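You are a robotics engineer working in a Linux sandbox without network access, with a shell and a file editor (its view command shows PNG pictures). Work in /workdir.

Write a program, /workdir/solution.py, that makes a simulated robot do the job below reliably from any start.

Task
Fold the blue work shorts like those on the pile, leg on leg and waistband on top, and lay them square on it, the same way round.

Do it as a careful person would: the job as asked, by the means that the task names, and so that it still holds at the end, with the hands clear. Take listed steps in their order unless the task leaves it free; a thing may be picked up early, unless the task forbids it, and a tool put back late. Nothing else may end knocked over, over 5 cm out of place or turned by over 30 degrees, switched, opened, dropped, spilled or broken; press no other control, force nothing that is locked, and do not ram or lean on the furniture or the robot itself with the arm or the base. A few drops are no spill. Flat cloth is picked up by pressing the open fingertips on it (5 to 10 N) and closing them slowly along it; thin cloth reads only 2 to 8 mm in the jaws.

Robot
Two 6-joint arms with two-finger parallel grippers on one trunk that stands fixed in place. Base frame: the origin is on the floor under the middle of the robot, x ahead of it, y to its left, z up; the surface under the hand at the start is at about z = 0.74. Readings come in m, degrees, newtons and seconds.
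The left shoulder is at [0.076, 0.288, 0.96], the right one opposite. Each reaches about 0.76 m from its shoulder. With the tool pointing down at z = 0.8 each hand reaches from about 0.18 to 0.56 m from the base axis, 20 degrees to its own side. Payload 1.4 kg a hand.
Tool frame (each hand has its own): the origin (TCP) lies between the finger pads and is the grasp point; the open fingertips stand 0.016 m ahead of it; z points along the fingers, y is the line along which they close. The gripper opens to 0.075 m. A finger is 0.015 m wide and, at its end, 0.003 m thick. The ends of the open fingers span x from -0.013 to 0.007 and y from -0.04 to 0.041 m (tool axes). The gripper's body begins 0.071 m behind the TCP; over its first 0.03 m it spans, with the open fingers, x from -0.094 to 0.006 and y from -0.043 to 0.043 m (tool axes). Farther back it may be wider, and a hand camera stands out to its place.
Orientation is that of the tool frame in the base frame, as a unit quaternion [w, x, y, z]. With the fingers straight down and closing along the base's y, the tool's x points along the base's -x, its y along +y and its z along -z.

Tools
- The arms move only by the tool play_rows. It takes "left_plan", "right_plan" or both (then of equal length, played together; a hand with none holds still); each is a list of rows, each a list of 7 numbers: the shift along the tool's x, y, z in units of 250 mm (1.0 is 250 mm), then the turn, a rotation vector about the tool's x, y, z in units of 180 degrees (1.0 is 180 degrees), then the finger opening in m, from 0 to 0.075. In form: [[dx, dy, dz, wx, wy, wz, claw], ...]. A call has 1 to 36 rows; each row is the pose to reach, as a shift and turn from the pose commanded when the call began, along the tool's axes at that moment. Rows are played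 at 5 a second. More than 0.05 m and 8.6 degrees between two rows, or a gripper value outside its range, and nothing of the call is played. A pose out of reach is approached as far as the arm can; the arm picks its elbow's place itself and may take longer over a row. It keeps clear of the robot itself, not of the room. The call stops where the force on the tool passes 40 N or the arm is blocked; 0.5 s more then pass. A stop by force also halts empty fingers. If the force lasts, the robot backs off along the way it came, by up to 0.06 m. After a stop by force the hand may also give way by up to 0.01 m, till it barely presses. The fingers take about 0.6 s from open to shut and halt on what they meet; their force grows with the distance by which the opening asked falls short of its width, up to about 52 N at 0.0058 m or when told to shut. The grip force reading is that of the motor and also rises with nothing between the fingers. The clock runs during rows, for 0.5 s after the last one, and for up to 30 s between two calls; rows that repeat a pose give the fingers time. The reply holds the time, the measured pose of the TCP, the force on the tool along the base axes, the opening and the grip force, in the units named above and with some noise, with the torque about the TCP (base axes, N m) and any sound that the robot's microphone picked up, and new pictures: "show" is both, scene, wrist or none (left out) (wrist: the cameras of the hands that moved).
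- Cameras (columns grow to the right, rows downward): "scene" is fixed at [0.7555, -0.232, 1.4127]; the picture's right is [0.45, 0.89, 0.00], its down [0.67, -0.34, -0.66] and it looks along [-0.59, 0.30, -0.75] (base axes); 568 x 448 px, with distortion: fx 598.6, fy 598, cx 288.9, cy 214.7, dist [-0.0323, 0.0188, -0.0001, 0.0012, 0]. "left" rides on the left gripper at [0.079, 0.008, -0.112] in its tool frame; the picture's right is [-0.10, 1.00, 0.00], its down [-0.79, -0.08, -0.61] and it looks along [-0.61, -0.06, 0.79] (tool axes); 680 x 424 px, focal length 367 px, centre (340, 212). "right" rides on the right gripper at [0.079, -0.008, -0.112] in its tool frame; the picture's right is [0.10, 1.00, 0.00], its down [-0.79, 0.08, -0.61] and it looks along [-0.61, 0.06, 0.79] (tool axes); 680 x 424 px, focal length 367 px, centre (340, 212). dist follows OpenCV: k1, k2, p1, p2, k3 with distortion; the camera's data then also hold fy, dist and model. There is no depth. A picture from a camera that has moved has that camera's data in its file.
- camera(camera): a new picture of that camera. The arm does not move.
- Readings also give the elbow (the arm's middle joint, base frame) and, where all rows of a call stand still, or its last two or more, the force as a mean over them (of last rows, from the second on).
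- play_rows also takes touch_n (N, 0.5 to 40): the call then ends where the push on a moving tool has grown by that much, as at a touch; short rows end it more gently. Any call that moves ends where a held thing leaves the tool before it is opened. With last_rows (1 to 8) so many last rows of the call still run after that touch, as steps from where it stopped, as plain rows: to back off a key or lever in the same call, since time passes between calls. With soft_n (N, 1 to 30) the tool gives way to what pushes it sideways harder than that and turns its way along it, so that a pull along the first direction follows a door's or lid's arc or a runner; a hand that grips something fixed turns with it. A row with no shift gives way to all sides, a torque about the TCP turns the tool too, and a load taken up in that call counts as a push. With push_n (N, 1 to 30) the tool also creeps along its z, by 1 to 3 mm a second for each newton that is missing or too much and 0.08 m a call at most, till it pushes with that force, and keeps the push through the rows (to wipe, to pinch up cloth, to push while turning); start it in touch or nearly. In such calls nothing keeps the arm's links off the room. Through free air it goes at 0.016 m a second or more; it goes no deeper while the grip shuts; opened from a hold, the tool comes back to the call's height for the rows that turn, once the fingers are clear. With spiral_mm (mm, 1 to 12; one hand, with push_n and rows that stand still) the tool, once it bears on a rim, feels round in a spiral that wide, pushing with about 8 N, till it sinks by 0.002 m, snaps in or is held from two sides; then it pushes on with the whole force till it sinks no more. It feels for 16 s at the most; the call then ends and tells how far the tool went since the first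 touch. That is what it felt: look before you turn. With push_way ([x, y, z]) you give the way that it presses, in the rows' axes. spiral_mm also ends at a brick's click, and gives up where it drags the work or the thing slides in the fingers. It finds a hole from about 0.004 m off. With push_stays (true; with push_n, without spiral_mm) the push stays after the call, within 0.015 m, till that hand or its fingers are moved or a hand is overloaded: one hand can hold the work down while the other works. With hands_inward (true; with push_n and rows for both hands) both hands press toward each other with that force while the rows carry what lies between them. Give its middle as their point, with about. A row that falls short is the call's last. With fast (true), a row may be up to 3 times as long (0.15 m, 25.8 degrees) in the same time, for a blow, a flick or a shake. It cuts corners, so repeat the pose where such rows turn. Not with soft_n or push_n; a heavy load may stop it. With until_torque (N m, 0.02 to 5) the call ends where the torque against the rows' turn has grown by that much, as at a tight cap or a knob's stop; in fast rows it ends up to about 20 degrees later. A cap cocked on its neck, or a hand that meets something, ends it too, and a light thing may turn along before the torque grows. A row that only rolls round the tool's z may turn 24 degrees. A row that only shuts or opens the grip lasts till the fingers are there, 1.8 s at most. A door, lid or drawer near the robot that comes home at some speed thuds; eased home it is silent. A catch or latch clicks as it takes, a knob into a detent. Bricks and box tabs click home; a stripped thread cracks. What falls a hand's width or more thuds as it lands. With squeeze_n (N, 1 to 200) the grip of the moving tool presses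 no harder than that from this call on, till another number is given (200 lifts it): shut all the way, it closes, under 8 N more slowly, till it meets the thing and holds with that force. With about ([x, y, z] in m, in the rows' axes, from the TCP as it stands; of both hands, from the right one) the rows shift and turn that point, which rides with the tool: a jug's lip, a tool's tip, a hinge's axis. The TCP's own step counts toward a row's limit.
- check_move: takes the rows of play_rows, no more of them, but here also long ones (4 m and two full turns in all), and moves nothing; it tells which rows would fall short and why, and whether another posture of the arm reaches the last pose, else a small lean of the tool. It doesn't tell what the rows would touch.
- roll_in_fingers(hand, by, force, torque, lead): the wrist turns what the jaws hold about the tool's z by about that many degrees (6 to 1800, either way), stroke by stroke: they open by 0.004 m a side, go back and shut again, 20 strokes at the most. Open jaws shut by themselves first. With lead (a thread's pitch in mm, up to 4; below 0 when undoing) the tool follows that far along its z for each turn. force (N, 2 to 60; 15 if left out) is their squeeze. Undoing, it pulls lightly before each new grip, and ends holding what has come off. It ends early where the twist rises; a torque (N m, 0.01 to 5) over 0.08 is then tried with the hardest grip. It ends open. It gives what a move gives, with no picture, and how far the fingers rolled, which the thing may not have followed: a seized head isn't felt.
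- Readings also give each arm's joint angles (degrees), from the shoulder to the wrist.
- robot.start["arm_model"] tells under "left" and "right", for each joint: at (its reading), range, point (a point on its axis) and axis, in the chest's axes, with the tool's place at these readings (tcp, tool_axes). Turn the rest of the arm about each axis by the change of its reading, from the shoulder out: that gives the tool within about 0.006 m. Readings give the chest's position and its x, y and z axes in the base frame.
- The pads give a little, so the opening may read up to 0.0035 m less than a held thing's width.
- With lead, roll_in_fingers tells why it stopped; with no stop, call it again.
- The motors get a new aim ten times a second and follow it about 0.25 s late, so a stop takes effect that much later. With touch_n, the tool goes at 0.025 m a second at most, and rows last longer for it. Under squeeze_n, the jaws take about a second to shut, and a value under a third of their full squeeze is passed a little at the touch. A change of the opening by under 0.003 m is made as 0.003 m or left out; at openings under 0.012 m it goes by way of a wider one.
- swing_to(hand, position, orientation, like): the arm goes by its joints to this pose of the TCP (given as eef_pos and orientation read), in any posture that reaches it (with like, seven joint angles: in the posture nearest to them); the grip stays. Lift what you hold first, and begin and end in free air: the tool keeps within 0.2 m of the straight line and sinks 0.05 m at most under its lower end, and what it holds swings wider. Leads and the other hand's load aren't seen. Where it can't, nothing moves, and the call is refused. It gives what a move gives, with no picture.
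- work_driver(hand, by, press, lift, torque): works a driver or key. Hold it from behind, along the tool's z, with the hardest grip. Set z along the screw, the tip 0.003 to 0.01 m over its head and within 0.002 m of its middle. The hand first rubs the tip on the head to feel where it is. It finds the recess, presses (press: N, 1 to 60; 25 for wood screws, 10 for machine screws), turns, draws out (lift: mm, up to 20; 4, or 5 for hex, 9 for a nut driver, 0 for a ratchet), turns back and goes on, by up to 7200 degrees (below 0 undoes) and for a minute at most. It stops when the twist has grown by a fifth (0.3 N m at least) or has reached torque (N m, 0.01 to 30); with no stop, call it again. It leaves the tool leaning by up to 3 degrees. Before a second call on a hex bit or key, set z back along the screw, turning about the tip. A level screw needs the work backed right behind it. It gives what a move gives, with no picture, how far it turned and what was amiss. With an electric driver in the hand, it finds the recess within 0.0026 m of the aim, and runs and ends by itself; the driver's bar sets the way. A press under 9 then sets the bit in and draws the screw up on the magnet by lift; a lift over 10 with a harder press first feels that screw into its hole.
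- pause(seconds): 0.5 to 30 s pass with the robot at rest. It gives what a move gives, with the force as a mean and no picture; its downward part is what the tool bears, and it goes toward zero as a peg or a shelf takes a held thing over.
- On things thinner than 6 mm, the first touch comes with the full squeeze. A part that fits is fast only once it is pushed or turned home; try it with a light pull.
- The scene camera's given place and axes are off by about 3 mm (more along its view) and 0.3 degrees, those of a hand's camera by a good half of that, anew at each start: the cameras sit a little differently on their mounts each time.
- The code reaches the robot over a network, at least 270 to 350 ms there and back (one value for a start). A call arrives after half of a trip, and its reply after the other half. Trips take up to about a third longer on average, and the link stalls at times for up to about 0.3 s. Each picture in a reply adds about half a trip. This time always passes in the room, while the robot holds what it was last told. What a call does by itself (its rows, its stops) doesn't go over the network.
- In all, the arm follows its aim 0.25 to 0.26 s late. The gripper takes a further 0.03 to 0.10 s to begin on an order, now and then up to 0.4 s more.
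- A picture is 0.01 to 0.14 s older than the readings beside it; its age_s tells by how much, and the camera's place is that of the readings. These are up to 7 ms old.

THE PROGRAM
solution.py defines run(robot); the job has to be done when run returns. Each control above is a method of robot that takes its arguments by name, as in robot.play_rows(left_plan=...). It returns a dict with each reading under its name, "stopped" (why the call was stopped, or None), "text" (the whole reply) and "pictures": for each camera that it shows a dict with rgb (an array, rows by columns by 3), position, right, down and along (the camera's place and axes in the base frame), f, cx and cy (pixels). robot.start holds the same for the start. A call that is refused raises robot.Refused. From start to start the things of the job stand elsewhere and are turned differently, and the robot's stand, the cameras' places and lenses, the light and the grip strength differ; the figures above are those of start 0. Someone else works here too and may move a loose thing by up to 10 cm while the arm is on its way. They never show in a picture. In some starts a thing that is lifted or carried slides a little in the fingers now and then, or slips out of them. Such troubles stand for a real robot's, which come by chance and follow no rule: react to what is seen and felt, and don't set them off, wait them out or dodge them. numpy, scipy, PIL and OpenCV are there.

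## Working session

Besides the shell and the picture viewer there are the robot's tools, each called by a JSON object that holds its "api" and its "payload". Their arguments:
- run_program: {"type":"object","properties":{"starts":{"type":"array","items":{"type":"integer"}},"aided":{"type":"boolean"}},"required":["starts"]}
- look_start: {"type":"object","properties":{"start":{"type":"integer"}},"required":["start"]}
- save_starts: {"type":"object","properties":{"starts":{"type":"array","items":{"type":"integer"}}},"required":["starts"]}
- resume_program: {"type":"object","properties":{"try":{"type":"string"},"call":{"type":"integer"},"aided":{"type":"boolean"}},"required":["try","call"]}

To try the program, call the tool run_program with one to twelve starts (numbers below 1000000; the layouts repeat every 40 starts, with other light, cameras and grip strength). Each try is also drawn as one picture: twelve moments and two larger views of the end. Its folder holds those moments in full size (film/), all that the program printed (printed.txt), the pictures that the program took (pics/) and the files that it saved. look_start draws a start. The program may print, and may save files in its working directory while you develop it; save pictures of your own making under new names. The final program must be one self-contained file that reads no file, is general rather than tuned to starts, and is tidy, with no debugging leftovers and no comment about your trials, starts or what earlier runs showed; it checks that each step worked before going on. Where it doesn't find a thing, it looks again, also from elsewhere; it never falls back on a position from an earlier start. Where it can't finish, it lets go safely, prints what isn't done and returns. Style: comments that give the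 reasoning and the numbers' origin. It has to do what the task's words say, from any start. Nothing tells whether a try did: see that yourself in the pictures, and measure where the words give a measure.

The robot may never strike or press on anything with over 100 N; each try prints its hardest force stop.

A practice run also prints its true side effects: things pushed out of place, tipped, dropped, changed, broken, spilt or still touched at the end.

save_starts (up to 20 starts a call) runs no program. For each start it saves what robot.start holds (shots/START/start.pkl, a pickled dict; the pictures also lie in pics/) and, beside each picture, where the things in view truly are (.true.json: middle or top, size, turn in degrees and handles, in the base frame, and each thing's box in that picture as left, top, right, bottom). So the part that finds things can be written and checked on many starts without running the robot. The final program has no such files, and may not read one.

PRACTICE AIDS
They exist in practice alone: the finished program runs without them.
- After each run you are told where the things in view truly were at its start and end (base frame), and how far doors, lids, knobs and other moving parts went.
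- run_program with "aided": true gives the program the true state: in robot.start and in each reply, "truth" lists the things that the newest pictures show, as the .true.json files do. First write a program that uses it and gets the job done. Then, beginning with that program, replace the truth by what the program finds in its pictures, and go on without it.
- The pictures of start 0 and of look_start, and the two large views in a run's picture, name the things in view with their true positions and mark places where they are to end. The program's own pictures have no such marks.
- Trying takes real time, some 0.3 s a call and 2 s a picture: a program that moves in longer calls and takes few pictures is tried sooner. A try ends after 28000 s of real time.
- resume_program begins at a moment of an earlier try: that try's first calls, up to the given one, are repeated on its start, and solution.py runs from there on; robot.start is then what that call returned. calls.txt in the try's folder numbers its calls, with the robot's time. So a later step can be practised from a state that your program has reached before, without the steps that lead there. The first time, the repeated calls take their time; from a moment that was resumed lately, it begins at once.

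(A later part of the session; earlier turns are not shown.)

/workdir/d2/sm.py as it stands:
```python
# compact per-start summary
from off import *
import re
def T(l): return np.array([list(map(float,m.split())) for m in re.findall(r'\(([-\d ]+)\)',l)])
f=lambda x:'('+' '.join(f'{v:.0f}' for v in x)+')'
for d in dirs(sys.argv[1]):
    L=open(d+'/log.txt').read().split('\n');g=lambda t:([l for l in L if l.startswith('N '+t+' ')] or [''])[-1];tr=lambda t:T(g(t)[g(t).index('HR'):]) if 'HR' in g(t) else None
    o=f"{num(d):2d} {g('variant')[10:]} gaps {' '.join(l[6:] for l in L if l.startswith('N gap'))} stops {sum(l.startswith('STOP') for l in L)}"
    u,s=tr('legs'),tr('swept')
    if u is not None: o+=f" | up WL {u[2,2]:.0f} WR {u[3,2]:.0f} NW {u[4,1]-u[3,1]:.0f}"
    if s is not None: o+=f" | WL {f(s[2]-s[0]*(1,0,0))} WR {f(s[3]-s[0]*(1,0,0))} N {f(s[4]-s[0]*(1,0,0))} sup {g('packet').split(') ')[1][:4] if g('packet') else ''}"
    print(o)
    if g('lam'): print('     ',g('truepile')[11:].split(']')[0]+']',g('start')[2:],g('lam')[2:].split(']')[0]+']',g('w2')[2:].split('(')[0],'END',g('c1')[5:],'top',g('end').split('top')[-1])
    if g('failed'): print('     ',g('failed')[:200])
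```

```bash
cd /workdir/d4; cat p4_steps.py
```

```text
# ---------------------------------------------------------------- skills

PARKED = {hand: Way(vec(0.3, 0.36 * side, 0.95), pointing_down(-65 * side, 3), 0.0)
          for hand, side in SIDE.items()}

# Pinched cloth lies double in the jaws and reads about 2 mm a layer; empty jaws read 0.
# These are the least readings for a grip on one layer and on a whole folded edge.
ONE_LAYER, ALL_LAYERS = 0.0012, 0.0048


def resting(place, axes, gap, height):
    """The fingertips' middle when their lowest edge is at a height above the table."""
    return vec(place[0], place[1], TABLE + height + 0.01 * abs(axes[2, 0]) + gap / 2 * abs(axes[2, 1]))


def reach(bot, hand, tip, axes, gap=None, heading=None):
    return Way(tip, bot.arms[hand].reaching(tip, axes, heading), gap)


def viewpoint(bot, hand, place, heading, tilt=0.0, height=0.34):
    """The pose that puts a hand's camera over a place; shut fingers hide least."""
    axes = pointing_down(heading, tilt)
    return reach(bot, hand, vec(place[0], place[1], TABLE + height) - axes @ bot.lens[hand], axes, 0.0)


def look_from_both_sides(bot, place, back=0.065, height=0.34):
    """Two views that face each other. The cameras look 38 degrees ahead, so they stand off."""
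    return bot.travel(look=True, **{
        hand: viewpoint(bot, hand, place + vec(-back, side * 0.27, 0), -78 * side, 0, height)
        for hand, side in SIDE.items()})


def look_down(bot, place, swing=70):
    """Two steep views by the right hand, turned so that its fingers hide different parts.

    From above, an error in the height of a thick thing hardly shifts its outline.
    """
    arm, views = bot.arms["right"], []
    bearing, now = arm.bearing(place), heading_of(-bot.goal["right"].axes[:, 0])
    inward = min(0.05, arm.distance(place) - 0.28)
    for heading in sorted((bearing - swing, bearing + swing), key=lambda h: abs(h - now)):
        spot = place - inward * toward(bearing) - 0.1 * toward(heading)
        views += bot.travel(look=True, right=viewpoint(bot, "right", spot, heading, -22, 0.43))
    return views


def pinch(bot, hand, thing, place, axes, gap, shift, force, depth, least, lift=0.03, edge=None):
    """Press the open fingertips on the cloth, shut them along it, and lift.

    The thing (outline and frame) is checked once more from just above, as it may have been
    moved meanwhile; where millimetres count, the place follows an edge as seen from there.
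    With a shift of half the gap while the jaws shut, one finger stands still and the other
    rakes the edge up to it. Depth is the cloth's thickness.
    """
    press, (outline, frame) = up(-force), thing
    views = bot.travel(look=True, **{hand: Way(resting(place, axes, gap, depth + 0.06), axes, gap)})
    if conflict(views, outline, frame) > 0.3:
        raise Failed("the cloth is no longer where it was seen")
    if edge:
        place = fit(views, edge, frame).placed(frame.local(place))
    bot.move(0.02, **{hand: [Way(resting(place, axes, gap, depth + 0.022)),
                             Way(resting(place, axes, gap, depth)), Way(force=press), Way()]})
    for _ in range(3):
        done = 1 - bot.gap(hand) / gap
        ways = [Way(resting(place + k * shift, axes, gap * (1 - k), depth), axes, gap * (1 - k), press)
                for k in np.arange(1, 9) / 8 if k > done + 0.05 or k == 1]
        try:
            bot.move(**{hand: ways + [Way()]})
            break
        except Failed:      # cloth that shifts between the closing jaws stops the call as a lost hold
            continue
    bot.move(0.02, **{hand: [Way(gap=0.0, force=ZERO), Way(bot.goal[hand].tip + up(lift))]})
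    if bot.gap(hand) < least:
        raise Failed(f"the pinch holds only {1000 * bot.gap(hand):.1f} mm of cloth")


def carry(bot, hand, ways, step=0.03):
    """Move held cloth, at 0.15 m a second so that it does not billow, and check the hold."""
    bot.move(step, **{hand: ways})
    if bot.gap(hand) < ONE_LAYER:
        raise Failed("the cloth slipped out of the fingers")


def gliding(bot, hand, start, end, heading, turn, gap, force, height):
    """A pose above the cloth, and waypoints that press on it, slide it along and rise again.

    The fingertips grip the cloth better than the table does, whose drag is about 0.3 of
    the press. Open fingertips are two points, so they turn the cloth with them too.
    """
    along = (end - start) / (np.linalg.norm(end - start) + 0.005)
    ways = []
    for k in np.linspace(0, 1, 4):
        place, facing = start + k * (end - start), heading + k * turn
        farthest = resting(place, np.eye(3), 0, height + 0.03) + 0.01 * toward(facing)
        axes = bot.arms[hand].reaching(farthest, pointing_down(facing), facing)
        ways.append(Way(resting(place, axes, gap, height), axes, gap, up(-force) + 0.3 * force * along))
    first, last = ways[0], ways[-1]
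    above = first._replace(tip=first.tip + up(0.06), force=ZERO)
    return above, ([Way(first.tip), Way(force=up(-force))] + ways
                   + [Way(force=up(-force)), Way(force=ZERO), Way(last.tip + up(0.06))])


def glide(bot, hand, start, end, turn=0.0, gap=0.07, force=10):
    heading = bot.arms[hand].bearing((start + end) / 2) - turn / 2
    above, ways = gliding(bot, hand, start, end, heading, turn, gap, force, 0.008)
    bot.travel(**{hand: above})
    bot.move(0.025, **{hand: ways})


def let_go(bot):
    """Lower whatever is held, open, and take both hands up and aside."""
    for hand in HANDS:
        tip, axes, gap, _ = bot.goal[hand]
        ways = []
        if gap < 0.02 and bot.gap(hand) > ONE_LAYER:
            tip = vec(tip[0], tip[1], min(tip[2], TABLE + 0.06))
            ways += [reach(bot, hand, tip, axes)._replace(force=ZERO), Way(gap=0.04), Way()]
        if tip[2] < TABLE + 0.12:
            ways += [Way(force=ZERO), reach(bot, hand, vec(tip[0], tip[1], TABLE + 0.12), axes)]
        if ways:
            bot.move(0.03, **{hand: ways})
    bot.travel(**PARKED)


# ---------------------------------------------------------------- steps

class Job:
    """What is known so far."""

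    def __init__(self):
        self.shorts = None      # the frame that the shorts would have if they were unfolded
        self.pile = None        # the frame of the pile's top pair
        self.outlook = None     # how the pile was looked at
        self.before = None      # those views, without the new pair on it
        self.undone = []        # what fell short without stopping the work

    @property
    def pair(self):
        return self.shorts.at(*FOLD)

    @pair.setter
    def pair(self, frame):
        self.shorts = frame.at(*-FOLD)


def survey(bot, job):
    """Find the flat shorts, and calibrate the arms on them from three unlike poses each."""
    def roughly(views):
        return search(views, FLAT, Frame((0.22, 0), 0), 0.24, 30, 0.03)     # anywhere within reach

    views = list(bot.first_views)
    for nearer in (0.0, 0.03, 0.05):
        middle = roughly(views)(0.25, 0)[1] / 2
        views = [] if nearer else views
        for x, y, z, heading, tilt in ((0.22, 0.22, 0.985, 0, -8), (0.42, 0.28, 0.955, -75, 0),
                                       (0.5, 0.22, 0.865, -10, 8)):
            views += bot.move(look=True, **{
                hand: [reach(bot, hand, vec(x, middle + side * (y - nearer), z + nearer / 2),
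                             pointing_down(side * heading, tilt), 0.075)] for hand, side in SIDE.items()})
        flat, errors = calibrate(views, roughly(views))
        if support(views, FLAT, flat) > 0.8:
            for hand in HANDS:
                bot.arms[hand].error = errors[hand]
                bot.goal[hand] = Way(*bot.fingertips(hand), 0.075, ZERO)
            job.shorts = flat
            return
    raise Failed("the pictures do not show the flat shorts")


def slide_to_left_hand(bot, job):
    """Slide the shorts, with both hands, to where the left hand reaches both hems' corners.

    The waistband then lies just inside the table's near edge. The left hand, which pulls,
    goes 12 mm farther, so that the cloth between the hands stays taut.
    """
    goal = Frame((0.19, 0.185), np.clip(job.shorts.heading, -8, 8) - 3)
    for _ in range(3):
        if np.linalg.norm(job.shorts.origin - goal.origin) > 0.05:
            above, ways = {}, {}
            for hand, spot, force, lead in (("left", (0.22, 0.2), 9, 0.012), ("right", (0.23, -0.13), 8, 0.0)):
                start, end = job.shorts(*spot), goal(*spot) + lead * goal.v
                first, last = bot.arms[hand].bearing(start), bot.arms[hand].bearing(end)
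                above[hand], ways[hand] = gliding(bot, hand, start, end, first, last - first, 0.05, force, 0.004)
            bot.travel(**above)
            job.shorts = goal
            bot.move(0.025, **ways)
        views = bot.travel(look=True, left=Way(goal(0.03, 0.15, 0.23), pointing_down(0, -6), 0.0),
                           right=Way(goal(0.06, -0.25, 0.23), pointing_down(25, -4), 0.0))
        job.shorts = expect("the waist", views, WAIST, locate(views, FLAT, job.shorts), 0, 0)
        if np.linalg.norm(job.shorts.origin - goal.origin) <= 0.05:
            return
    raise Failed("the shorts do not slide")


def fold_waist(bot, job):
    """Lay the waistband's left end on its right end.

    The end (v = 0.197) is raked 40 mm inward, so the grip lies about 0.155 m from the
    middle. On an arc flatter than a circle the cloth stays slack and drags nothing along.
    """
    waist = job.shorts
    gap, axes = 0.04, pointing_down(waist.heading, -20)     # leaning back keeps the wrist off the trunk
    bot.travel(right=Way(vec(0.33, -0.25, 0.95), pointing_down(35)))
    pinch(bot, "left", (WAIST, waist), waist(0.022, 0.177), axes, gap, -gap / 2 * waist.v, 8, 0.003, ONE_LAYER)
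    radius = 0.152
    arc = [waist(0.022 - 0.018 * k, radius * np.cos(k * np.pi) - 0.006 * k, 0.014 + 0.7 * radius * np.sin(k * np.pi))
           for k in np.arange(1, 7) / 6]
    carry(bot, "left", [reach(bot, "left", tip, axes, heading=-90) for tip in arc])

    # Leaving outward, low over the cloth, strokes the raked end flat again.
    tip, out = arc[-1], -waist.v
    axes = bot.arms["left"].reaching(tip + 0.05 * out + up(0.05), axes, -90)
    bot.move(0.025, left=[Way(tip + 0.012 * out, gap=0.03), Way(), Way(tip + 0.05 * out + up(0.004), axes),
                          Way(tip + 0.05 * out + up(0.07))])


def fold_leg(bot, job):
    """Lay the left hem's outer corner on the right one's."""
    waist, gap, inset = job.shorts, 0.045, 0.03

    # Folding the waist swings the left leg toward the robot by about 53 degrees.
    guess = waist.at(0.2, 0.245, 53).at(-LENGTH, -HEM_WIDTH)
    views = bot.travel(look=True, left=Way(guess(0.44, 0.28, 0.13), pointing_down(guess.heading), 0.075),
                       right=viewpoint(bot, "right", waist(0.28, -0.36), 30, 0, 0.32))
    corner = expect("the left hem's corner", views[:1], HEM_CORNER, guess, 0.1, 25)
    job.shorts = leg = expect("the right leg", views[1:], LEGS, waist, 0.1, 15)
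    bot.travel(right=PARKED["right"])
    pinch(bot, "left", (HEM_CORNER, corner), corner(LENGTH - inset, HEM_WIDTH - gap / 2),
          pointing_down(corner.heading), gap, ZERO, 12, 0.002, ONE_LAYER)

    # The way arches over the crotch, so the leg hangs slack until it is spread at the end.
    # The pinch has gathered a gap's width of cloth; 8 mm more make up for the slack.
    start = resting(bot.goal["left"].tip, np.eye(3), 0, 0.014)
    end = leg(LENGTH - inset, -HEM_WIDTH + gap - 0.008, 0.014)
    middle, top = (start + end) / 2, waist(0.27, -0.03, 0.16)
    carry(bot, "left", [
        reach(bot, "left", middle + (start - middle) * np.cos(k * np.pi) + (top - middle) * np.sin(k * np.pi),
              pointing_down(corner.heading + (leg.heading - corner.heading) * min(1, 1.3 * k)))
        for k in np.arange(1, 9) / 8], 0.035)
    clear = end - 0.03 * leg.v + vec(-0.012, 0, 0.004)
    bot.move(0.025, left=[Way(end - 0.008 * leg.v, gap=0.03), Way(),
                          reach(bot, "left", clear, pointing_down(leg.heading)), Way(clear + vec(-0.03, 0.02, 0.07))])
    job.shorts = expect("leg on leg", look_from_both_sides(bot, leg(0.26, -0.14)), HALF, leg)


def smooth_hem(bot, job):
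    """Brush the upper leg outward over its side seam, too lightly to move the lower one."""
    for start, end in (((0.43, -0.24), (0.455, -0.34)), ((0.33, -0.235), (0.335, -0.325))):
        glide(bot, "right", job.shorts(*start), job.shorts(*end), gap=0.0, force=0.5)
    bot.travel(right=PARKED["right"])


def fold_band(bot, job):
    """Carry the waistband over the legs, to where it lies in the pairs on the pile."""
    # The hand must stand beyond x = 0.26 m to close along the shorts, so they go ahead a little.
    half = job.shorts
    ahead = max(0.01, 0.26 - half(0, -0.1)[0])
    glide(bot, "left", half(0.3, -0.14), half(0.3 + ahead, -0.14), gap=0.05, force=8)
    job.shorts = half.at(ahead, 0)
    views = look_from_both_sides(bot, job.shorts(0.2, -0.13))
    job.shorts = half = expect("leg on leg", views, HALF, job.shorts)
    band = fit(views, BAND, half)

    # The near finger rakes both layers of the band up to the far one, which stands 80 mm
    # from the edge. Lifted high and drawn back, the cloth hangs square below the hand, and
    # the hems, 0.4 m of cloth ahead, slide in within reach.
    gap, held, high = 0.07, 0.08, 0.2
    axes = pointing_down(half.heading - 90)
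    place = band(held - gap / 2, -0.11)
    across = half.local(place)[1]
    back = (0.25 - half(0, across)[0]) / half.u[0]
    aside = across + 0.14 * (0.14 - back)       # slightly leftward, or the legs would swing round
    legs = half.at(back + 0.4 - held - LENGTH, 0.02)
    bot.travel(right=viewpoint(bot, "right", legs(0.2, -0.45), legs.heading + 30, 20, 0.35))
    pinch(bot, "left", (BAND, band), place, axes, gap, gap / 2 * half.u, 16, 0.004, ALL_LAYERS, 0.04)

    def through(frame, points):
        return [reach(bot, "left", frame(u, v, z), lean(tilt, frame.heading) @ axes, heading=frame.heading)
                for u, v, z, tilt in points]

    job.shorts = legs
    carry(bot, "left", through(half, [(held + 0.02, across, 0.7 * high, 0),
                                      (min(held, back + 0.05), (across + aside) / 2, high, 0), (back, aside, high, 0)]))
    views = bot.move(look=True, right=[Way()])
    if not borne_out(views, LEGS, locate(views, LEGS, legs, 0.08)):
        views += bot.travel(look=True, right=viewpoint(bot, "right", legs(0.4, -0.5), legs.heading + 75))
    job.shorts = legs = expect("the hems", views, LEGS, legs, 0.08)

    # Where the band lands decides where the fold forms: 68 mm beyond the hems, as on the pile.
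    land, v = LENGTH + 0.068 - held, -0.097
    carry(bot, "left", through(legs, [(land - 0.2, v, 0.97 * high, 0), (land - 0.1, v, 0.8 * high, -5),
                                      (land - 0.03, v, 0.45 * high, -10), (land, v, 0.03, -15)]))
    opened, lifted = through(legs, [(land + 0.01, v, 0.028, -10), (land + 0.01, v, 0.1, 0)])
    bot.move(0.02, left=[opened._replace(gap=0.035), Way(), lifted])


def unroll_band(bot, job):
    """Turn out the band, which the pinch has left rolled up, and see that it lies flat.

    The shut fingers, leaning 25 degrees, skim the pair at 16 mm, just over its four layers.
    They catch only the roll and tip it forward. If they drag the whole pair along instead,
    it is slid back, and the next stroke runs 5 mm higher.
    """
    def look():
        views = look_from_both_sides(bot, job.pair(*MIDDLE))
        job.pair = expect("the folded pair", views, PAIR_WITHOUT_BAND, job.pair, 0.18, 30)
        return views

    lip = np.array([[(0.232, v, 0.015) for v in np.arange(-0.16, -0.025, 0.005)]])  # along a flat band's middle
    look()
    home, spare = job.pair, 0.0
    for across in (-0.1, -0.06, -0.14):
        pair = job.pair
        axes = lean(25, pair.heading) @ pointing_down(pair.heading - 90)
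        ways = [reach(bot, "left", pair(u, across, z + spare), axes, 0.0, pair.heading)
                for u, z in ((0.06, 0.1), (0.07, 0.017), (0.17, 0.016), (0.28, 0.022), (0.28, 0.09))]
        bot.travel(left=ways[0])
        bot.move(0.02, left=ways[1:])
        flat = np.mean(evidence(look(), job.pair.placed(lip)) < 0) < 0.1
        if np.linalg.norm(job.pair.origin - home.origin) > 0.04:
            start, turn = job.pair(0.06, -0.15), home.heading - job.pair.heading
            job.pair, spare = home, spare + 0.005
            glide(bot, "left", start, home(0.06, -0.15), turn)
            look()
        if flat:        # a pat closes the band's open end
            return glide(bot, "left", job.pair(0.24, -0.13), job.pair(0.24, -0.13), gap=0.075, force=3)
    job.undone.append("getting the waistband quite flat")


def find_pile(bot, job):
    """Search the table's right end, and measure the pile from views that are centred on it."""
    for spot in ((0.4, -0.52), (0.45, -0.68), (0.35, -0.38)):
        pile = Frame(spot, 0).at(*-MIDDLE)
        for swing in (70, 70, 50):
            job.outlook = pile(*MIDDLE), swing
            job.before = look_down(bot, *job.outlook)
            pile = locate(job.before, PILE, pile, 0.18, 30)
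            seen = support(job.before, PILE, pile)
            if seen > 0.65 and np.linalg.norm(pile(*MIDDLE) - job.outlook[0]) < 0.08:
                # The outline is that of the whole stack; its top pair lies 8 mm and 2.3 degrees off it.
                job.pile = Frame(pile(*MIDDLE + (0.008, -0.001)), pile.heading + 2.3).at(*-MIDDLE)
                return
            if seen < 0.3:
                break
    raise Failed("the pictures do not show the pile")


# Drawn by its near right corner, the pair trails behind the hand like a cart with a 0.19 m
# shaft. The way below, in the pile's frame, ends with a straight stretch just long enough
# to swing it square, and needs less reach than a pull along the pile's diagonal would.
CORNER_START = (0.205, 0.07, 35)   # beside the pile, 7 cm clear of it: u, v and the pair's turn
CORNER_VIA = (0.262, -0.104)
CORNER_END = (0.021, -0.261)      # the pinch gathers 50 mm of the edge, which unrolls toward u = 0


def line_up(bot, job):
    """Slide the folded pair to its starting place beside the pile."""
    bot.travel(left=PARKED["left"])
    find_pile(bot, job)

    # The pinch needs a nearly upright hand, which reaches 0.49 m: by a far pile the pair starts nearer.
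    u, v, turn = CORNER_START
    nearer = np.clip(bot.arms["right"].distance(job.pile(u, v)) - 0.49, 0, 0.04)
    goal = job.pile.at(u - nearer, v, turn).at(0, 0.279)
    for _ in range(3):
        # Pressed near its centre of weight it follows the hand, less up to 16 mm and a little of the turn.
        start, end = job.pair(0.09, -0.15), goal(0.09, -0.15)
        lag = (end - start) * 0.016 / max(np.linalg.norm(end - start), 0.16)
        turn, job.pair = goal.heading - job.pair.heading, goal
        glide(bot, "right", start, end + lag, 1.08 * turn - 7 * np.linalg.norm(end - start))
        views = look_down(bot, goal(*MIDDLE))
        job.pair = locate(views, PAIR, goal)
        if support(views, PAIR, job.pair) < 0.5 or conflict(views, PAIR, job.pair) > 0.2:
            job.pair = goal
            raise Failed("the pictures do not show the folded pair beside the pile")
        if conflict(views, PILE, job.pile) > 0.3:
            raise Failed("the pile is no longer where it was seen")
        if np.linalg.norm(job.pair(*MIDDLE) - goal(*MIDDLE)) < 0.03 and abs(job.pair.heading - goal.heading) < 10:
            return
    raise Failed("the folded pair does not slide")


def pull_onto_pile(bot, job):
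    """Pinch all layers at the near right corner and draw the pair onto the pile."""
    pair, pile, span = job.pair, job.pile, 0.06

    # The near finger stands on the table, 8 mm off the fold; the far one rakes toward it.
    # A lean of 10 degrees raises that one by the thickness of the pressed pair.
    place = pair(span / 2 - 0.008, -0.251)
    axes = lean(10, pair.heading) @ pointing_down(pair.heading - 88)
    axes = bot.arms["right"].reaching(place + up(0.06), axes, pair.heading)
    pinch(bot, "right", (PAIR_WITHOUT_BAND, pair), place, axes, span / -axes[2, 2], -span / 2 * pair.u,
          10, 0.002, ALL_LAYERS, edge=NEAR_CORNER)

    # A pair that starts nearer swings farther round; a bow in the last stretch makes up for it.
    via, end, turned = pile(*CORNER_VIA), pile(*CORNER_END, 0.05), pair.heading - pile.heading
    nearer = CORNER_START[0] - pile.local(pair(0, -0.279))[0]
    bow = via + 0.6 * (end - via) + 0.55 * nearer * toward(pile.heading - 55)

    # At 85 mm the corner clears the pile; lifted much higher, the hem would hang and tuck under.
    # The fingers lean along the cloth, so that it leaves them without a kink.
    for place, height, turn, tilt in ((bot.goal["right"].tip, 0.085, turned, 30), (via, 0.085, turned, 30),
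                                      (bow, 0.08, 0.3 * turned, 30), (end, 0.05, 0, 15)):
        axes = lean(tilt, pile.heading + turn) @ pointing_down(pile.heading + turn - 85)
        carry(bot, "right", [reach(bot, "right", vec(place[0], place[1], TABLE + height), axes)])

    # The cloth's drag holds the soft arm back by 1 to 3 cm; the reading tells by how much.
    end = end + (end - bot.fingertips("right")[0]) * (1, 1, 0)
    carry(bot, "right", [reach(bot, "right", end, axes)])

    # Backing out before rising lays the gathered edge down instead of lifting it.
    opened, drawn, lifted = (reach(bot, "right", end - by * pile.u + up(z), axes, 0.035)
                             for by, z in ((0.01, 0.004), (0.045, 0.01), (0.045, 0.08)))
    bot.move(0.02, right=[opened, Way(), drawn, lifted])


def check_result(bot, job):
    """Compare the pile's outline with what it was: the task allows 2.5 cm at the edges."""
    views = look_down(bot, *job.outlook)
    top = fit(views, ON_PILE, job.pile, (0.05, 0.04, 0.03, 0.02, 0.015, 0.012, 0.012), job.before)
    edges = job.pile.local(top.placed(np.c_[PAIR.points, PAIR.foot]))[:, :2]
    off = np.abs(np.r_[edges.min(0) - PAIR.points.min(0), edges.max(0) - PAIR.points.max(0)]).max()
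    if off > 0.025:
        raise Failed(f"the pair lies {100 * off:.1f} cm off the pile's edges")


# ---------------------------------------------------------------- the job

STEPS = ((survey, "finding the shorts"),
         (slide_to_left_hand, "sliding them within reach"),
         (fold_waist, "folding the waist"),
         (fold_leg, "laying leg on leg"),
         (smooth_hem, "smoothing the hem"),
         (fold_band, "folding the waistband over"),
         (unroll_band, "flattening the waistband"),
         (line_up, "sliding the pair to the pile"),
         (pull_onto_pile, "laying it on the pile"),
         (check_result, "getting it square"))

# How the shorts can lie between steps: the outline, its place in the shorts' frame, and the
# first and the last of the steps that can go on from there. The least specific comes last.
STAGES = ((PAIR_WITHOUT_BAND, FOLD, 6, 7), (HALF, ZERO[:2], 4, 5), (FLAT, ZERO[:2], 1, 1),
          (WAIST_FOLDED, ZERO[:2], 3, 3))


def take_stock(bot, job, failed):
    """After a failed step, look from up to six places how the shorts lie; gives the next step."""
    if job.shorts is None:
        return failed
    views = []
    for back, height in ((0.065, 0.36), (0.15, 0.4), (0.0, 0.3)):
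        views += look_from_both_sides(bot, job.shorts(0.33, -0.12), back, height)
        for outline, place, first, last in STAGES:
            frame = locate(views, outline, job.shorts.at(*place), 0.18, 45)
            if borne_out(views, outline, frame):
                job.shorts = frame.at(*-place)
                return int(np.clip(failed, first, last))
    raise Failed("the pictures show no stage of the folding to go on from")


def finish(bot):
    """Clear the hands. A move that is stopped backs off by itself, so it is worth repeating."""
    for _ in range(3):
        try:
            return let_go(bot)
        except Failed as trouble:
            print(f"Trouble while clearing the hands: {trouble}.")


def run(robot):
    bot, job, step, retries = Bot(robot), Job(), 0, 4
    while step < len(STEPS):
        action, name = STEPS[step]
        try:
            action(bot, job)
            step += 1
        except Failed as trouble:
            print(f"Trouble while {name}: {trouble}.")
            if action is check_result or retries == 0:
                break
            retries -= 1
            finish(bot)
            try:
                step = take_stock(bot, job, step)
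            except Failed as trouble:
                print(f"Giving up: {trouble}.")
                break
    finish(bot)
    undone = job.undone + [name for _, name in STEPS[step:]]
    print(f"Not done: {', '.join(undone)}." if undone else "The shorts are folded and lie square on the pile.")
```

```bash
cd /workdir/runs; ls | tail -14; ls 025_start1002; ls 025_start1002/film; grep -n -i stop 025_start1002/printed.txt 025_start1007/printed.txt 025_start1010/printed.txt | cut -c1-260; cat /workdir/d4/sm.py; cat /workdir/d4/dev.py
```

```text
024_start62
024_start80
025_start1000
025_start1001
025_start1002
025_start1003
025_start1004
025_start1005
025_start1006
025_start1007
025_start1008
025_start1009
025_start1010
025_start1011
calls.txt
film
film.png
log.txt
pics
printed.txt
s000_init_l.pkl
s001_init_r.pkl
s002_init_s.pkl
s003_survey_l.pkl
s004_survey_r.pkl
s005_survey_l.pkl
s006_survey_r.pkl
s007_survey_l.pkl
s008_survey_r.pkl
s009_slidetolefthand_l.pkl
s010_slidetolefthand_r.pkl
s011_foldwaist_l.pkl
s012_foldleg_l.pkl
s013_foldleg_r.pkl
s014_foldleg_l.pkl
s015_foldleg_l.pkl
s016_foldleg_r.pkl
s017_foldband_l.pkl
s018_foldband_r.pkl
s019_foldband_l.pkl
s020_foldband_r.pkl
s021_unrollband_l.pkl
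s022_unrollband_r.pkl
s023_unrollband_l.pkl
s024_unrollband_r.pkl
s025_lineup_r.pkl
s026_lineup_r.pkl
s027_lineup_r.pkl
s028_lineup_r.pkl
s029_pullontopile_r.pkl
s030_checkresult_r.pkl
s031_checkresult_r.pkl
solution.py
00_0s.png
01_18s.png
02_31s.png
03_49s.png
04_61s.png
05_84s.png
06_96s.png
07_114s.png
08_127s.png
09_161s.png
10_183s.png
11_212s.png
# compact per-start summary: sm.py RUN [p][d][e]
import sys,re,glob,numpy as np
def T(l): return np.array([list(map(float,m.split())) for m in re.findall(r'\(([-\d ]+)\)',l[l.index('HR'):] if 'HR' in l else l)])
f=lambda x:'('+' '.join(f'{v:.0f}' for v in x)+')'
W=sys.argv[2] if len(sys.argv)>2 else 'pe'
for d in sorted(glob.glob(f'/workdir/runs/{sys.argv[1]}_*'),key=lambda d:int(d.split('start')[1])):
    L=open(d+'/log.txt').read().split('\n');G=lambda t:[l for l in L if l.startswith('N '+t+' ')];g=lambda t:(G(t) or [''])[-1]
    o=f"{d.split('start')[1]} {g('variant')[10:]}"
    if 'g' in W: o+=f" gaps {' '.join(l[6:] for l in G('gap'))} stops {sum(l.startswith('STOP') for l in L)}"
    if 'p' in W:
        for l in G('ploughed'):
            if 'HR' in l: s=T(l);o+=' |'+''.join(f(s[i]) for i in (2,3,4))
        l=g('BODY.unroll_band')
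        if 'HR' in l: s=T(l);o+=' hem'+f(s[0])+f(s[1])+f' N{s[4,0]:.0f}'
    if 'd' in W:
        o+=' '+g('start')[8:].split('(')[0]
        for l in G('drag'):
            if 'HR' in l: s=T(l);o+=' |'+f(np.array(l.split('[')[1].split(']')[0].split(),float))+f(s[0])+f(s[1])
    if 'e' in W and 'HR' in g('end'):
        s=T(g('end'));c=T(g('c1'));p=np.array(g('truepile').split('[')[1].split(']')[0].split(),float)
        o+=f" END over n{-c[:,0].min():.0f} f{c[:,0].max()-262:.0f} r{-302-c[:,1].min():.0f} l{c[:,1].max():.0f} HR{f(s[0])} HL{f(s[1])} W{f(s[2])}{f(s[3])} N{f(s[4])} top{g('end').split('top')[-1]} pile{f(p)}"
    if 't' in W: o+=' '+g('start')[8:].split('(')[0]+' | '.join(l[11:].split('HR')[0].replace('true','t') for l in G('top'))
    print(' '.join(o.split()))
    for l in G('failed')+G('said'): print('     ',l[:200])


# ================= development hooks
import pickle, time, sys
np.set_printoptions(precision=3, suppress=True, linewidth=200)
D = dict(n=0, bot=None, f=None, t0=time.time(), tag='start')
def log(*a):
    if D['f'] is None: D['f'] = open('log.txt', 'w')
    print(*a, file=D['f'], flush=True)
def truth_line(frame=None):
    T = [t for t in D['bot'].reply.get('truth', []) if 'own_corners' in t]
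    if not T: return ''
    t = T[0]; c = np.array(t['own_corners'] + [t['neck']]); c = frame.local(c) if frame else c
    return ' '.join(n + '(' + ' '.join(f'{v*1000:.0f}' for v in p) + ')' for n, p in zip(['HR', 'HL', 'WL', 'WR', 'N'], c)) + f" top {(t['top_z']-TABLE)*1000:.0f}"
def corners_line(frame):
    T = [t for t in D['bot'].reply.get('truth', []) if 'own_corners' in t]
    if not T: return ''
    c = frame.local(np.array(T[0]['corners']))
    return ' '.join('(' + ' '.join(f'{v*1000:.0f}' for v in p) + ')' for p in c)
def note(tag, *a):
    if isinstance(a[0], Frame):
        f = a[0]; log('N', tag, f'({f.origin[0]*1000:.0f} {f.origin[1]*1000:.0f} {f.heading:.1f})', *[np.round(x, 2) for x in a[1:]], truth_line(f))
    else: log('N', tag, *[np.round(x * 1000, 1) for x in a])
_move, _view, _init = Bot.move, Bot.view, Bot.__init__
def caller():
    f = sys._getframe(2); names = []
    while f and f.f_code.co_name != 'run': names.append(f.f_code.co_name); f = f.f_back
    return [n for n in names if n[0] != '<' and n not in ('move', 'travel', 'work', 'init')][::-1] or ['run']
def init(s, robot): D['bot'] = s; _init(s, robot)
def move(s, *a, **k):
    who = '/'.join(caller())
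    try: return _move(s, *a, **k)
    except Failed as e: log('STOP', who, e, [l[-110:] for l in s.reply['text'].split('\n') if 'out of reach' in l]); raise
    finally:
        L = s.reply; o = f"[{L['clock']:.1f}|{time.time()-D['t0']:.0f}] {who}"
        for h in HANDS:
            if h in k:
                p, R = s.fingertips(h); g = s.goal[h]
                o += f" |{h[0]} {(p*1000).round().astype(int)} e{((p-g[0])*1000).round().astype(int)} F{np.round(L[h+'_wrist_force']).astype(int)} g{s.gap(h)*1000:.1f} q{np.degrees(s.angles(h)).round().astype(int)}"
        log(' '.join(o.split())); t = truth_line()
        if t: log('     T', t)
def view(s, camera):
    p = dict(s.reply['pictures'][camera]); v = _view(s, camera)
    p['read'] = {k: x for k, x in s.reply.items() if k not in ('pictures', 'text', 'arm_model')}; p['cam'] = camera
    p['x'] = {h: s.arms[h].error.copy() for h in HANDS}
    p['true'] = dict(position=v.position, right=v.axes[0], down=v.axes[1], along=v.axes[2], **{k: p[k] for k in ('f', 'cx', 'cy', 'fy', 'dist') if k in p})
    pickle.dump(p, open(f"s{D['n']:03d}_{caller()[0].replace('_','')}_{camera[0]}.pkl", 'wb')); D['n'] += 1
    return v
Bot.move, Bot.view, Bot.__init__ = move, view, init

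def wrap(name, before=None, after=None):
    f = globals()[name]
    def g(*a, **k):
        if before: before(*a, **k)
        r = f(*a, **k)
        if after: after(r, *a, **k)
        return r
    g.__code__ = g.__code__.replace(co_name='work'); g.__name__ = name; globals()[name] = g
def oname(o): return [k for k, v in globals().items() if v is o][0]
_conflict, _print = conflict, print
def print(*a, **k):
    if 'file' not in k: log('N said', *a)
    _print(*a, **k)
wrap('locate', after=lambda r, v, o, *a, **k: note(oname(o) + '.' + caller()[0], r, support(v, o, r), _conflict(v, o, r)))
wrap('conflict', after=lambda r, v, o, *a: log('N conflict', caller()[-1], oname(o), round(r, 2)) if caller()[-1] != 'borne_out' else None)
wrap('pinch', after=lambda r, bot, hand, *a, **k: note('gap', bot.gap(hand)))
wrap('fit', after=lambda r, v, o, pile, *a, **k: seen_top(D['bot'], pile, r) if o is ON_PILE else None)
wrap('take_stock', after=lambda r, *a: log('N said resume at', STEPS[r][1]))
def true_pile(bot, F):
    T = [t for t in bot.reply.get('truth', []) if 'folded' in t['name']]
    log('N truepile', *[np.round(np.r_[(F.local(np.array(t['centre']))[:2] - MIDDLE) * 1000, t['yaw'] + 90 - F.heading], 1) for t in sorted(T, key=lambda t: -t['centre'][2])])
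def true_pose(bot, P):
    T = [t for t in bot.reply.get('truth', []) if 'own_corners' in t]; Q = [t for t in bot.reply.get('truth', []) if 'folded' in t['name'] and t['centre'][2] > 0.755]
    if not T or not Q: return ''
    P = Frame(Q[0]['centre'], Q[0]['yaw'] + 90).at(*-MIDDLE); c = P.local(np.array(T[0]['corners']))[:, :2]
    M = np.array([(0, 0), (0, -0.279), (0.194, -0.302), (0.262, 0)]); C = np.array([c[np.argmin(np.linalg.norm(c - m, axis=1))] for m in M])
    a, b = M - M.mean(0), C - C.mean(0); h = np.degrees(np.arctan2((a[:, 0] * b[:, 1] - a[:, 1] * b[:, 0]).sum(), (a * b).sum()))
    return str(np.r_[(C.mean(0) + about_z(h)[:2, :2] @ (MIDDLE - M.mean(0)) - MIDDLE) * 1000, h].round().astype(int))
def seen_top(bot, P, top):
    e = P.local(top.placed(np.c_[PAIR.points, PAIR.foot]))[:, :2]; off = np.abs(np.r_[e.min(0) - PAIR.points.min(0), e.max(0) - PAIR.points.max(0)]).max()
    log('N top seen', np.r_[(P.local(top(*MIDDLE))[:2] - MIDDLE) * 1000, top.heading - P.heading, off * 1000].round().astype(int), 'true', true_pose(bot, P), truth_line(P))
    true_pile(bot, P); note('end', P); log('N c1', corners_line(P))
wrap('pull_onto_pile', before=lambda bot, job: log('N path', *np.r_[CORNER_VIA, CORNER_END] * 1000) or log('N start', np.round(job.pile.local(job.pair(0, -0.279))[:2] * 1000), round(job.pair.heading - job.pile.heading, 1), corners_line(job.pair)))
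def dragged(r, bot, hand, *a):
    if hand == 'right': P = D['job'].pile; log('N drag', np.round(P.local(bot.fingertips('right')[0]) * 1000), truth_line(P), 'C', corners_line(P))
wrap('carry', after=dragged)
wrap('survey', before=lambda bot, job: D.update(job=job))
def rewire():
    global STEPS
    STEPS = tuple((globals()[f.__name__], n) for f, n in STEPS)
rewire()
```

View /workdir/runs/025_start1011/film.png

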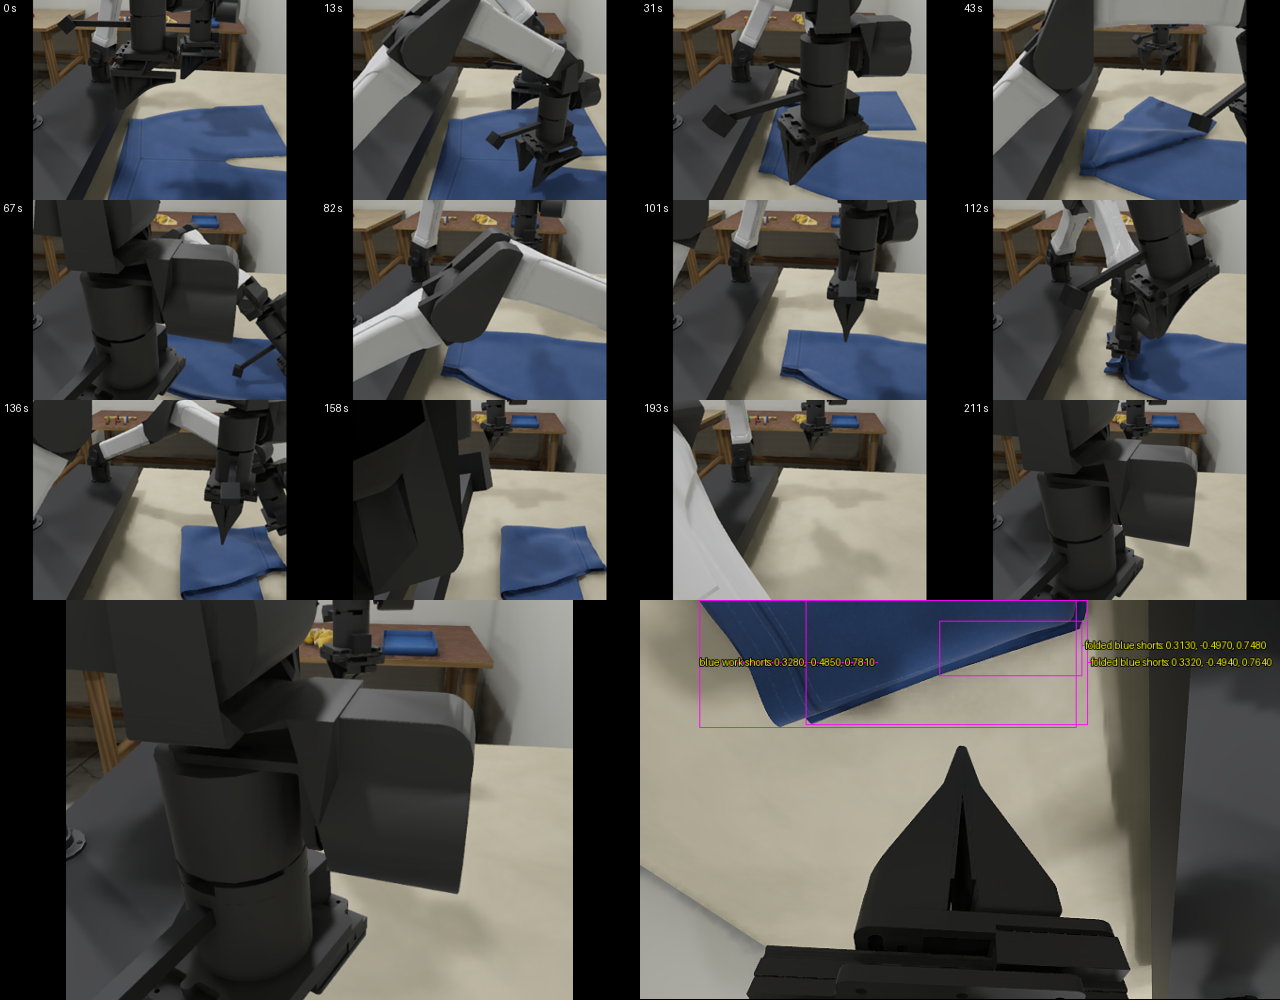

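```bash
cd /workdir/runs; grep -h STOP 025_*/log.txt | cut -c1-260; cat 025_start1002/printed.txt | head -20; tail -5 025_start1002/calls.txt | cut -c1-200; grep -c . 025_start1002/calls.txt
```

```text
STOP fold_leg/pinch a move was stopped: stopped in row 3 (left hand): the held thing left the tool; the commanded pose is now the measured one []
STOP fold_leg/pinch a move was stopped: stopped in row 3 (left hand): the held thing left the tool; the commanded pose is now the measured one []
STOP fold_leg/pinch a move was stopped: stopped in row 3 (left hand): the held thing left the tool; the commanded pose is now the measured one []
The shorts are folded and lie square on the pile.
62 198.8 s play_rows
63 201.3 s play_rows
64 204.2 s play_rows
65 209.7 s play_rows
66 212.1 s play_rows
66
```

```bash
cd /workdir/d4; cat dry.py; cat ov.py | head -60; ls /workdir/runs/025_start1002/pics | tail -8; cat /workdir/runs/025_start1002/pics/$(ls /workdir/runs/025_start1002/pics | grep json | tail -1)
```

```text
# kinematic dry run: perfect arm, locate() returns its guess
import inspect,sys,pickle,os,numpy as np
os.makedirs('/tmp/dry',exist_ok=True);os.chdir('/tmp/dry')
exec(open('/workdir/dev/piles.txt').read())
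src=open('/workdir/solution.py').read()
for k in map(int,sys.argv[1].split(',')):
    G={};exec(src,G);st=pickle.load(open(f'/workdir/shots/{k}/start.pkl','rb'));Rot=G['Rotation']
    class R:
        start=st
        class Refused(Exception): pass
        def __init__(s):
            s.arm={h:G['Arm'](st['arm_model'][h],np.array(st['chest position'])) for h in G['HANDS']};s.r=dict(st);s.q={h:s.arm[h].at.copy() for h in s.arm};s.pose={}
            for h in s.arm: w,x,y,z=st[h+'_orientation'];s.pose[h]=(np.array(st[h+'_eef_pos']),Rot.from_quat([x,y,z,w]).as_matrix())
        def play_rows(s,show=None,**k):
            r=s.r=dict(s.r)
            for h in s.arm:
                if h+'_plan' not in k: continue
                rows=np.array(k[h+'_plan']);p0,R0=s.pose[h];pp,RR=p0,R0;bad=[];zs=[p0[2]];assert 1<=len(rows)<=36 and rows[:,6].min()>=0 and rows[:,6].max()<=0.075
                for row in rows:
                    p=p0+R0@row[:3]*0.25;Q=R0@G['rotation'](row[3:6]*np.pi);d=np.linalg.norm(p-pp);a=np.degrees(np.linalg.norm(G['rotation_vector'](RR.T@Q)))
                    if d>0.05 or a>8.6: print(' ROW too long',round(d,3),round(a,1),r['clock'],p.round(3),np.degrees(s.q[h]).round(),[f.function for f in inspect.stack()[1:9]])
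                    q,ok=s.arm[h].inverse(p,Q,s.q[h]);s.q[h]=q;pp,RR=p,Q;e=np.linalg.norm(s.arm[h].forward(q)[0]-p)
                    lim=np.degrees(np.minimum(q-s.arm[h].least,s.arm[h].most-q))
                    if not ok and (e>0.009 or lim[5]<0.1): bad.append((round(e,3),p.round(2).tolist(),np.degrees(q).round().tolist()))
                    zs.append(p[2])
                who=[f.function for f in inspect.stack()[1:9] if f.function not in('move','run','<module>')]
                if bad: print(' noreach',h,len(bad),max(bad),who)
                if 'travel' in who and min(zs)<min(zs[0],zs[-1])-0.01 and min(zs)<0.85: print(' dips',np.round([zs[0],min(zs),zs[-1]],3),who)
                s.pose[h]=(p,Q);x,y,z,w=Rot.from_matrix(Q).as_quat();r[h+'_eef_pos']=p;r[h+'_orientation']=[w,x,y,z];r[h+'_finger_gap']=max(row[6],0.008 if p[2]<0.99 and row[6]==0 and any(f.function in('pinch','carry') for f in inspect.stack()[1:6]) else 0);r[h+'_joint angles']=np.degrees(np.insert(q,2,0))
            r['clock']+=len(rows)/5+0.9;return r
    rob=R();b=G['Bot'](rob);V=[G['View'](st['pictures'][c]) for c in ('left','right','scene')];flat=G['search'](V,G['FLAT'],G['Frame']((0.22,0),0),0.24,30,0.03);flat=G['Frame'](flat.origin,4)
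    G['Bot'].view=lambda s,c:None;G['search']=lambda *a:flat;G['calibrate']=lambda v,f:(f,{h:np.zeros(12) for h in G['HANDS']});G['support']=lambda *a:1.0;G['conflict']=lambda *a:0;G['evidence']=lambda *a:np.ones(3)
    x,y,a={**PILES,17:(0.381,-0.518,-84),25:(0.454,-0.515,-112),22:(0.382,-0.611,-76),15:(0.397,-0.581,-72),19:(0.475,-0.62,-109),18:(0.405,-0.541,-76)}.get(k,(0.4,-0.5,-90));PF=G['Frame']((x,y),a+90).at(-0.131,0.158);G['locate']=lambda v,o,g,*a,**k:PF if inspect.stack()[1].function=='find_pile' else g;G['fit']=lambda v,o,g,*a:g
    print('start',k);G['run'](rob);print('  clock',round(rob.r['clock']),np.round(G.get('LEANS',0)))
# ov.py RUN starts cols x0,x1,y0,y1,res,z tag[:i-j]...   (pile-relative y if y0,y1 given with P prefix)
from off import *
a=sys.argv[4];rel=a[0]=='P';a=list(map(float,a.lstrip('P').split(',')));ims=[]
for d in dirs(sys.argv[1],sys.argv[2]):
    b=Bot(FakeRobot(num(d)));x,y=np.array(a[0:2]),np.array(a[2:4])
    if rel:
        l=[l for l in open(d+'/log.txt') if l.startswith('N PILE.')][-1].split('(')[1].split(')')[0].split();c=Frame((float(l[0])/1000,float(l[1])/1000),float(l[2]))(0.127,-0.15);x=x+c[0];y=y+c[1]
    for t in sys.argv[5:]:
        tag,*sl=t.split(':');fs=sorted(glob.glob(f'{d}/s???_{tag}_[lr].pkl'))
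        if sl: fs=fs[slice(*[int(v) if v else None for v in sl])]
        if not fs: ims.append(np.zeros((10,10,3),np.uint8));continue
        im=ortho([oldview(b,f) for f in fs],[pickle.load(open(f,'rb'))['rgb'] for f in fs],x,y,a[4],a[5]);ims.append(label(im,f'{num(d)} {t}'))
grid(ims,int(sys.argv[3]))
077_right.json
077_right.png
078_right.json
078_right.png
090_right.json
090_right.png
092_right.json
092_right.png
{"position": [0.263, -0.5283, 1.1679], "right": [-0.6615, 0.7372, -0.1383], "down": [0.6916, 0.6708, 0.2679], "along": [0.2902, 0.0815, -0.9535], "f": 367.1, "cx": 340.0, "cy": 212.0, "age_s": 0.021}
```

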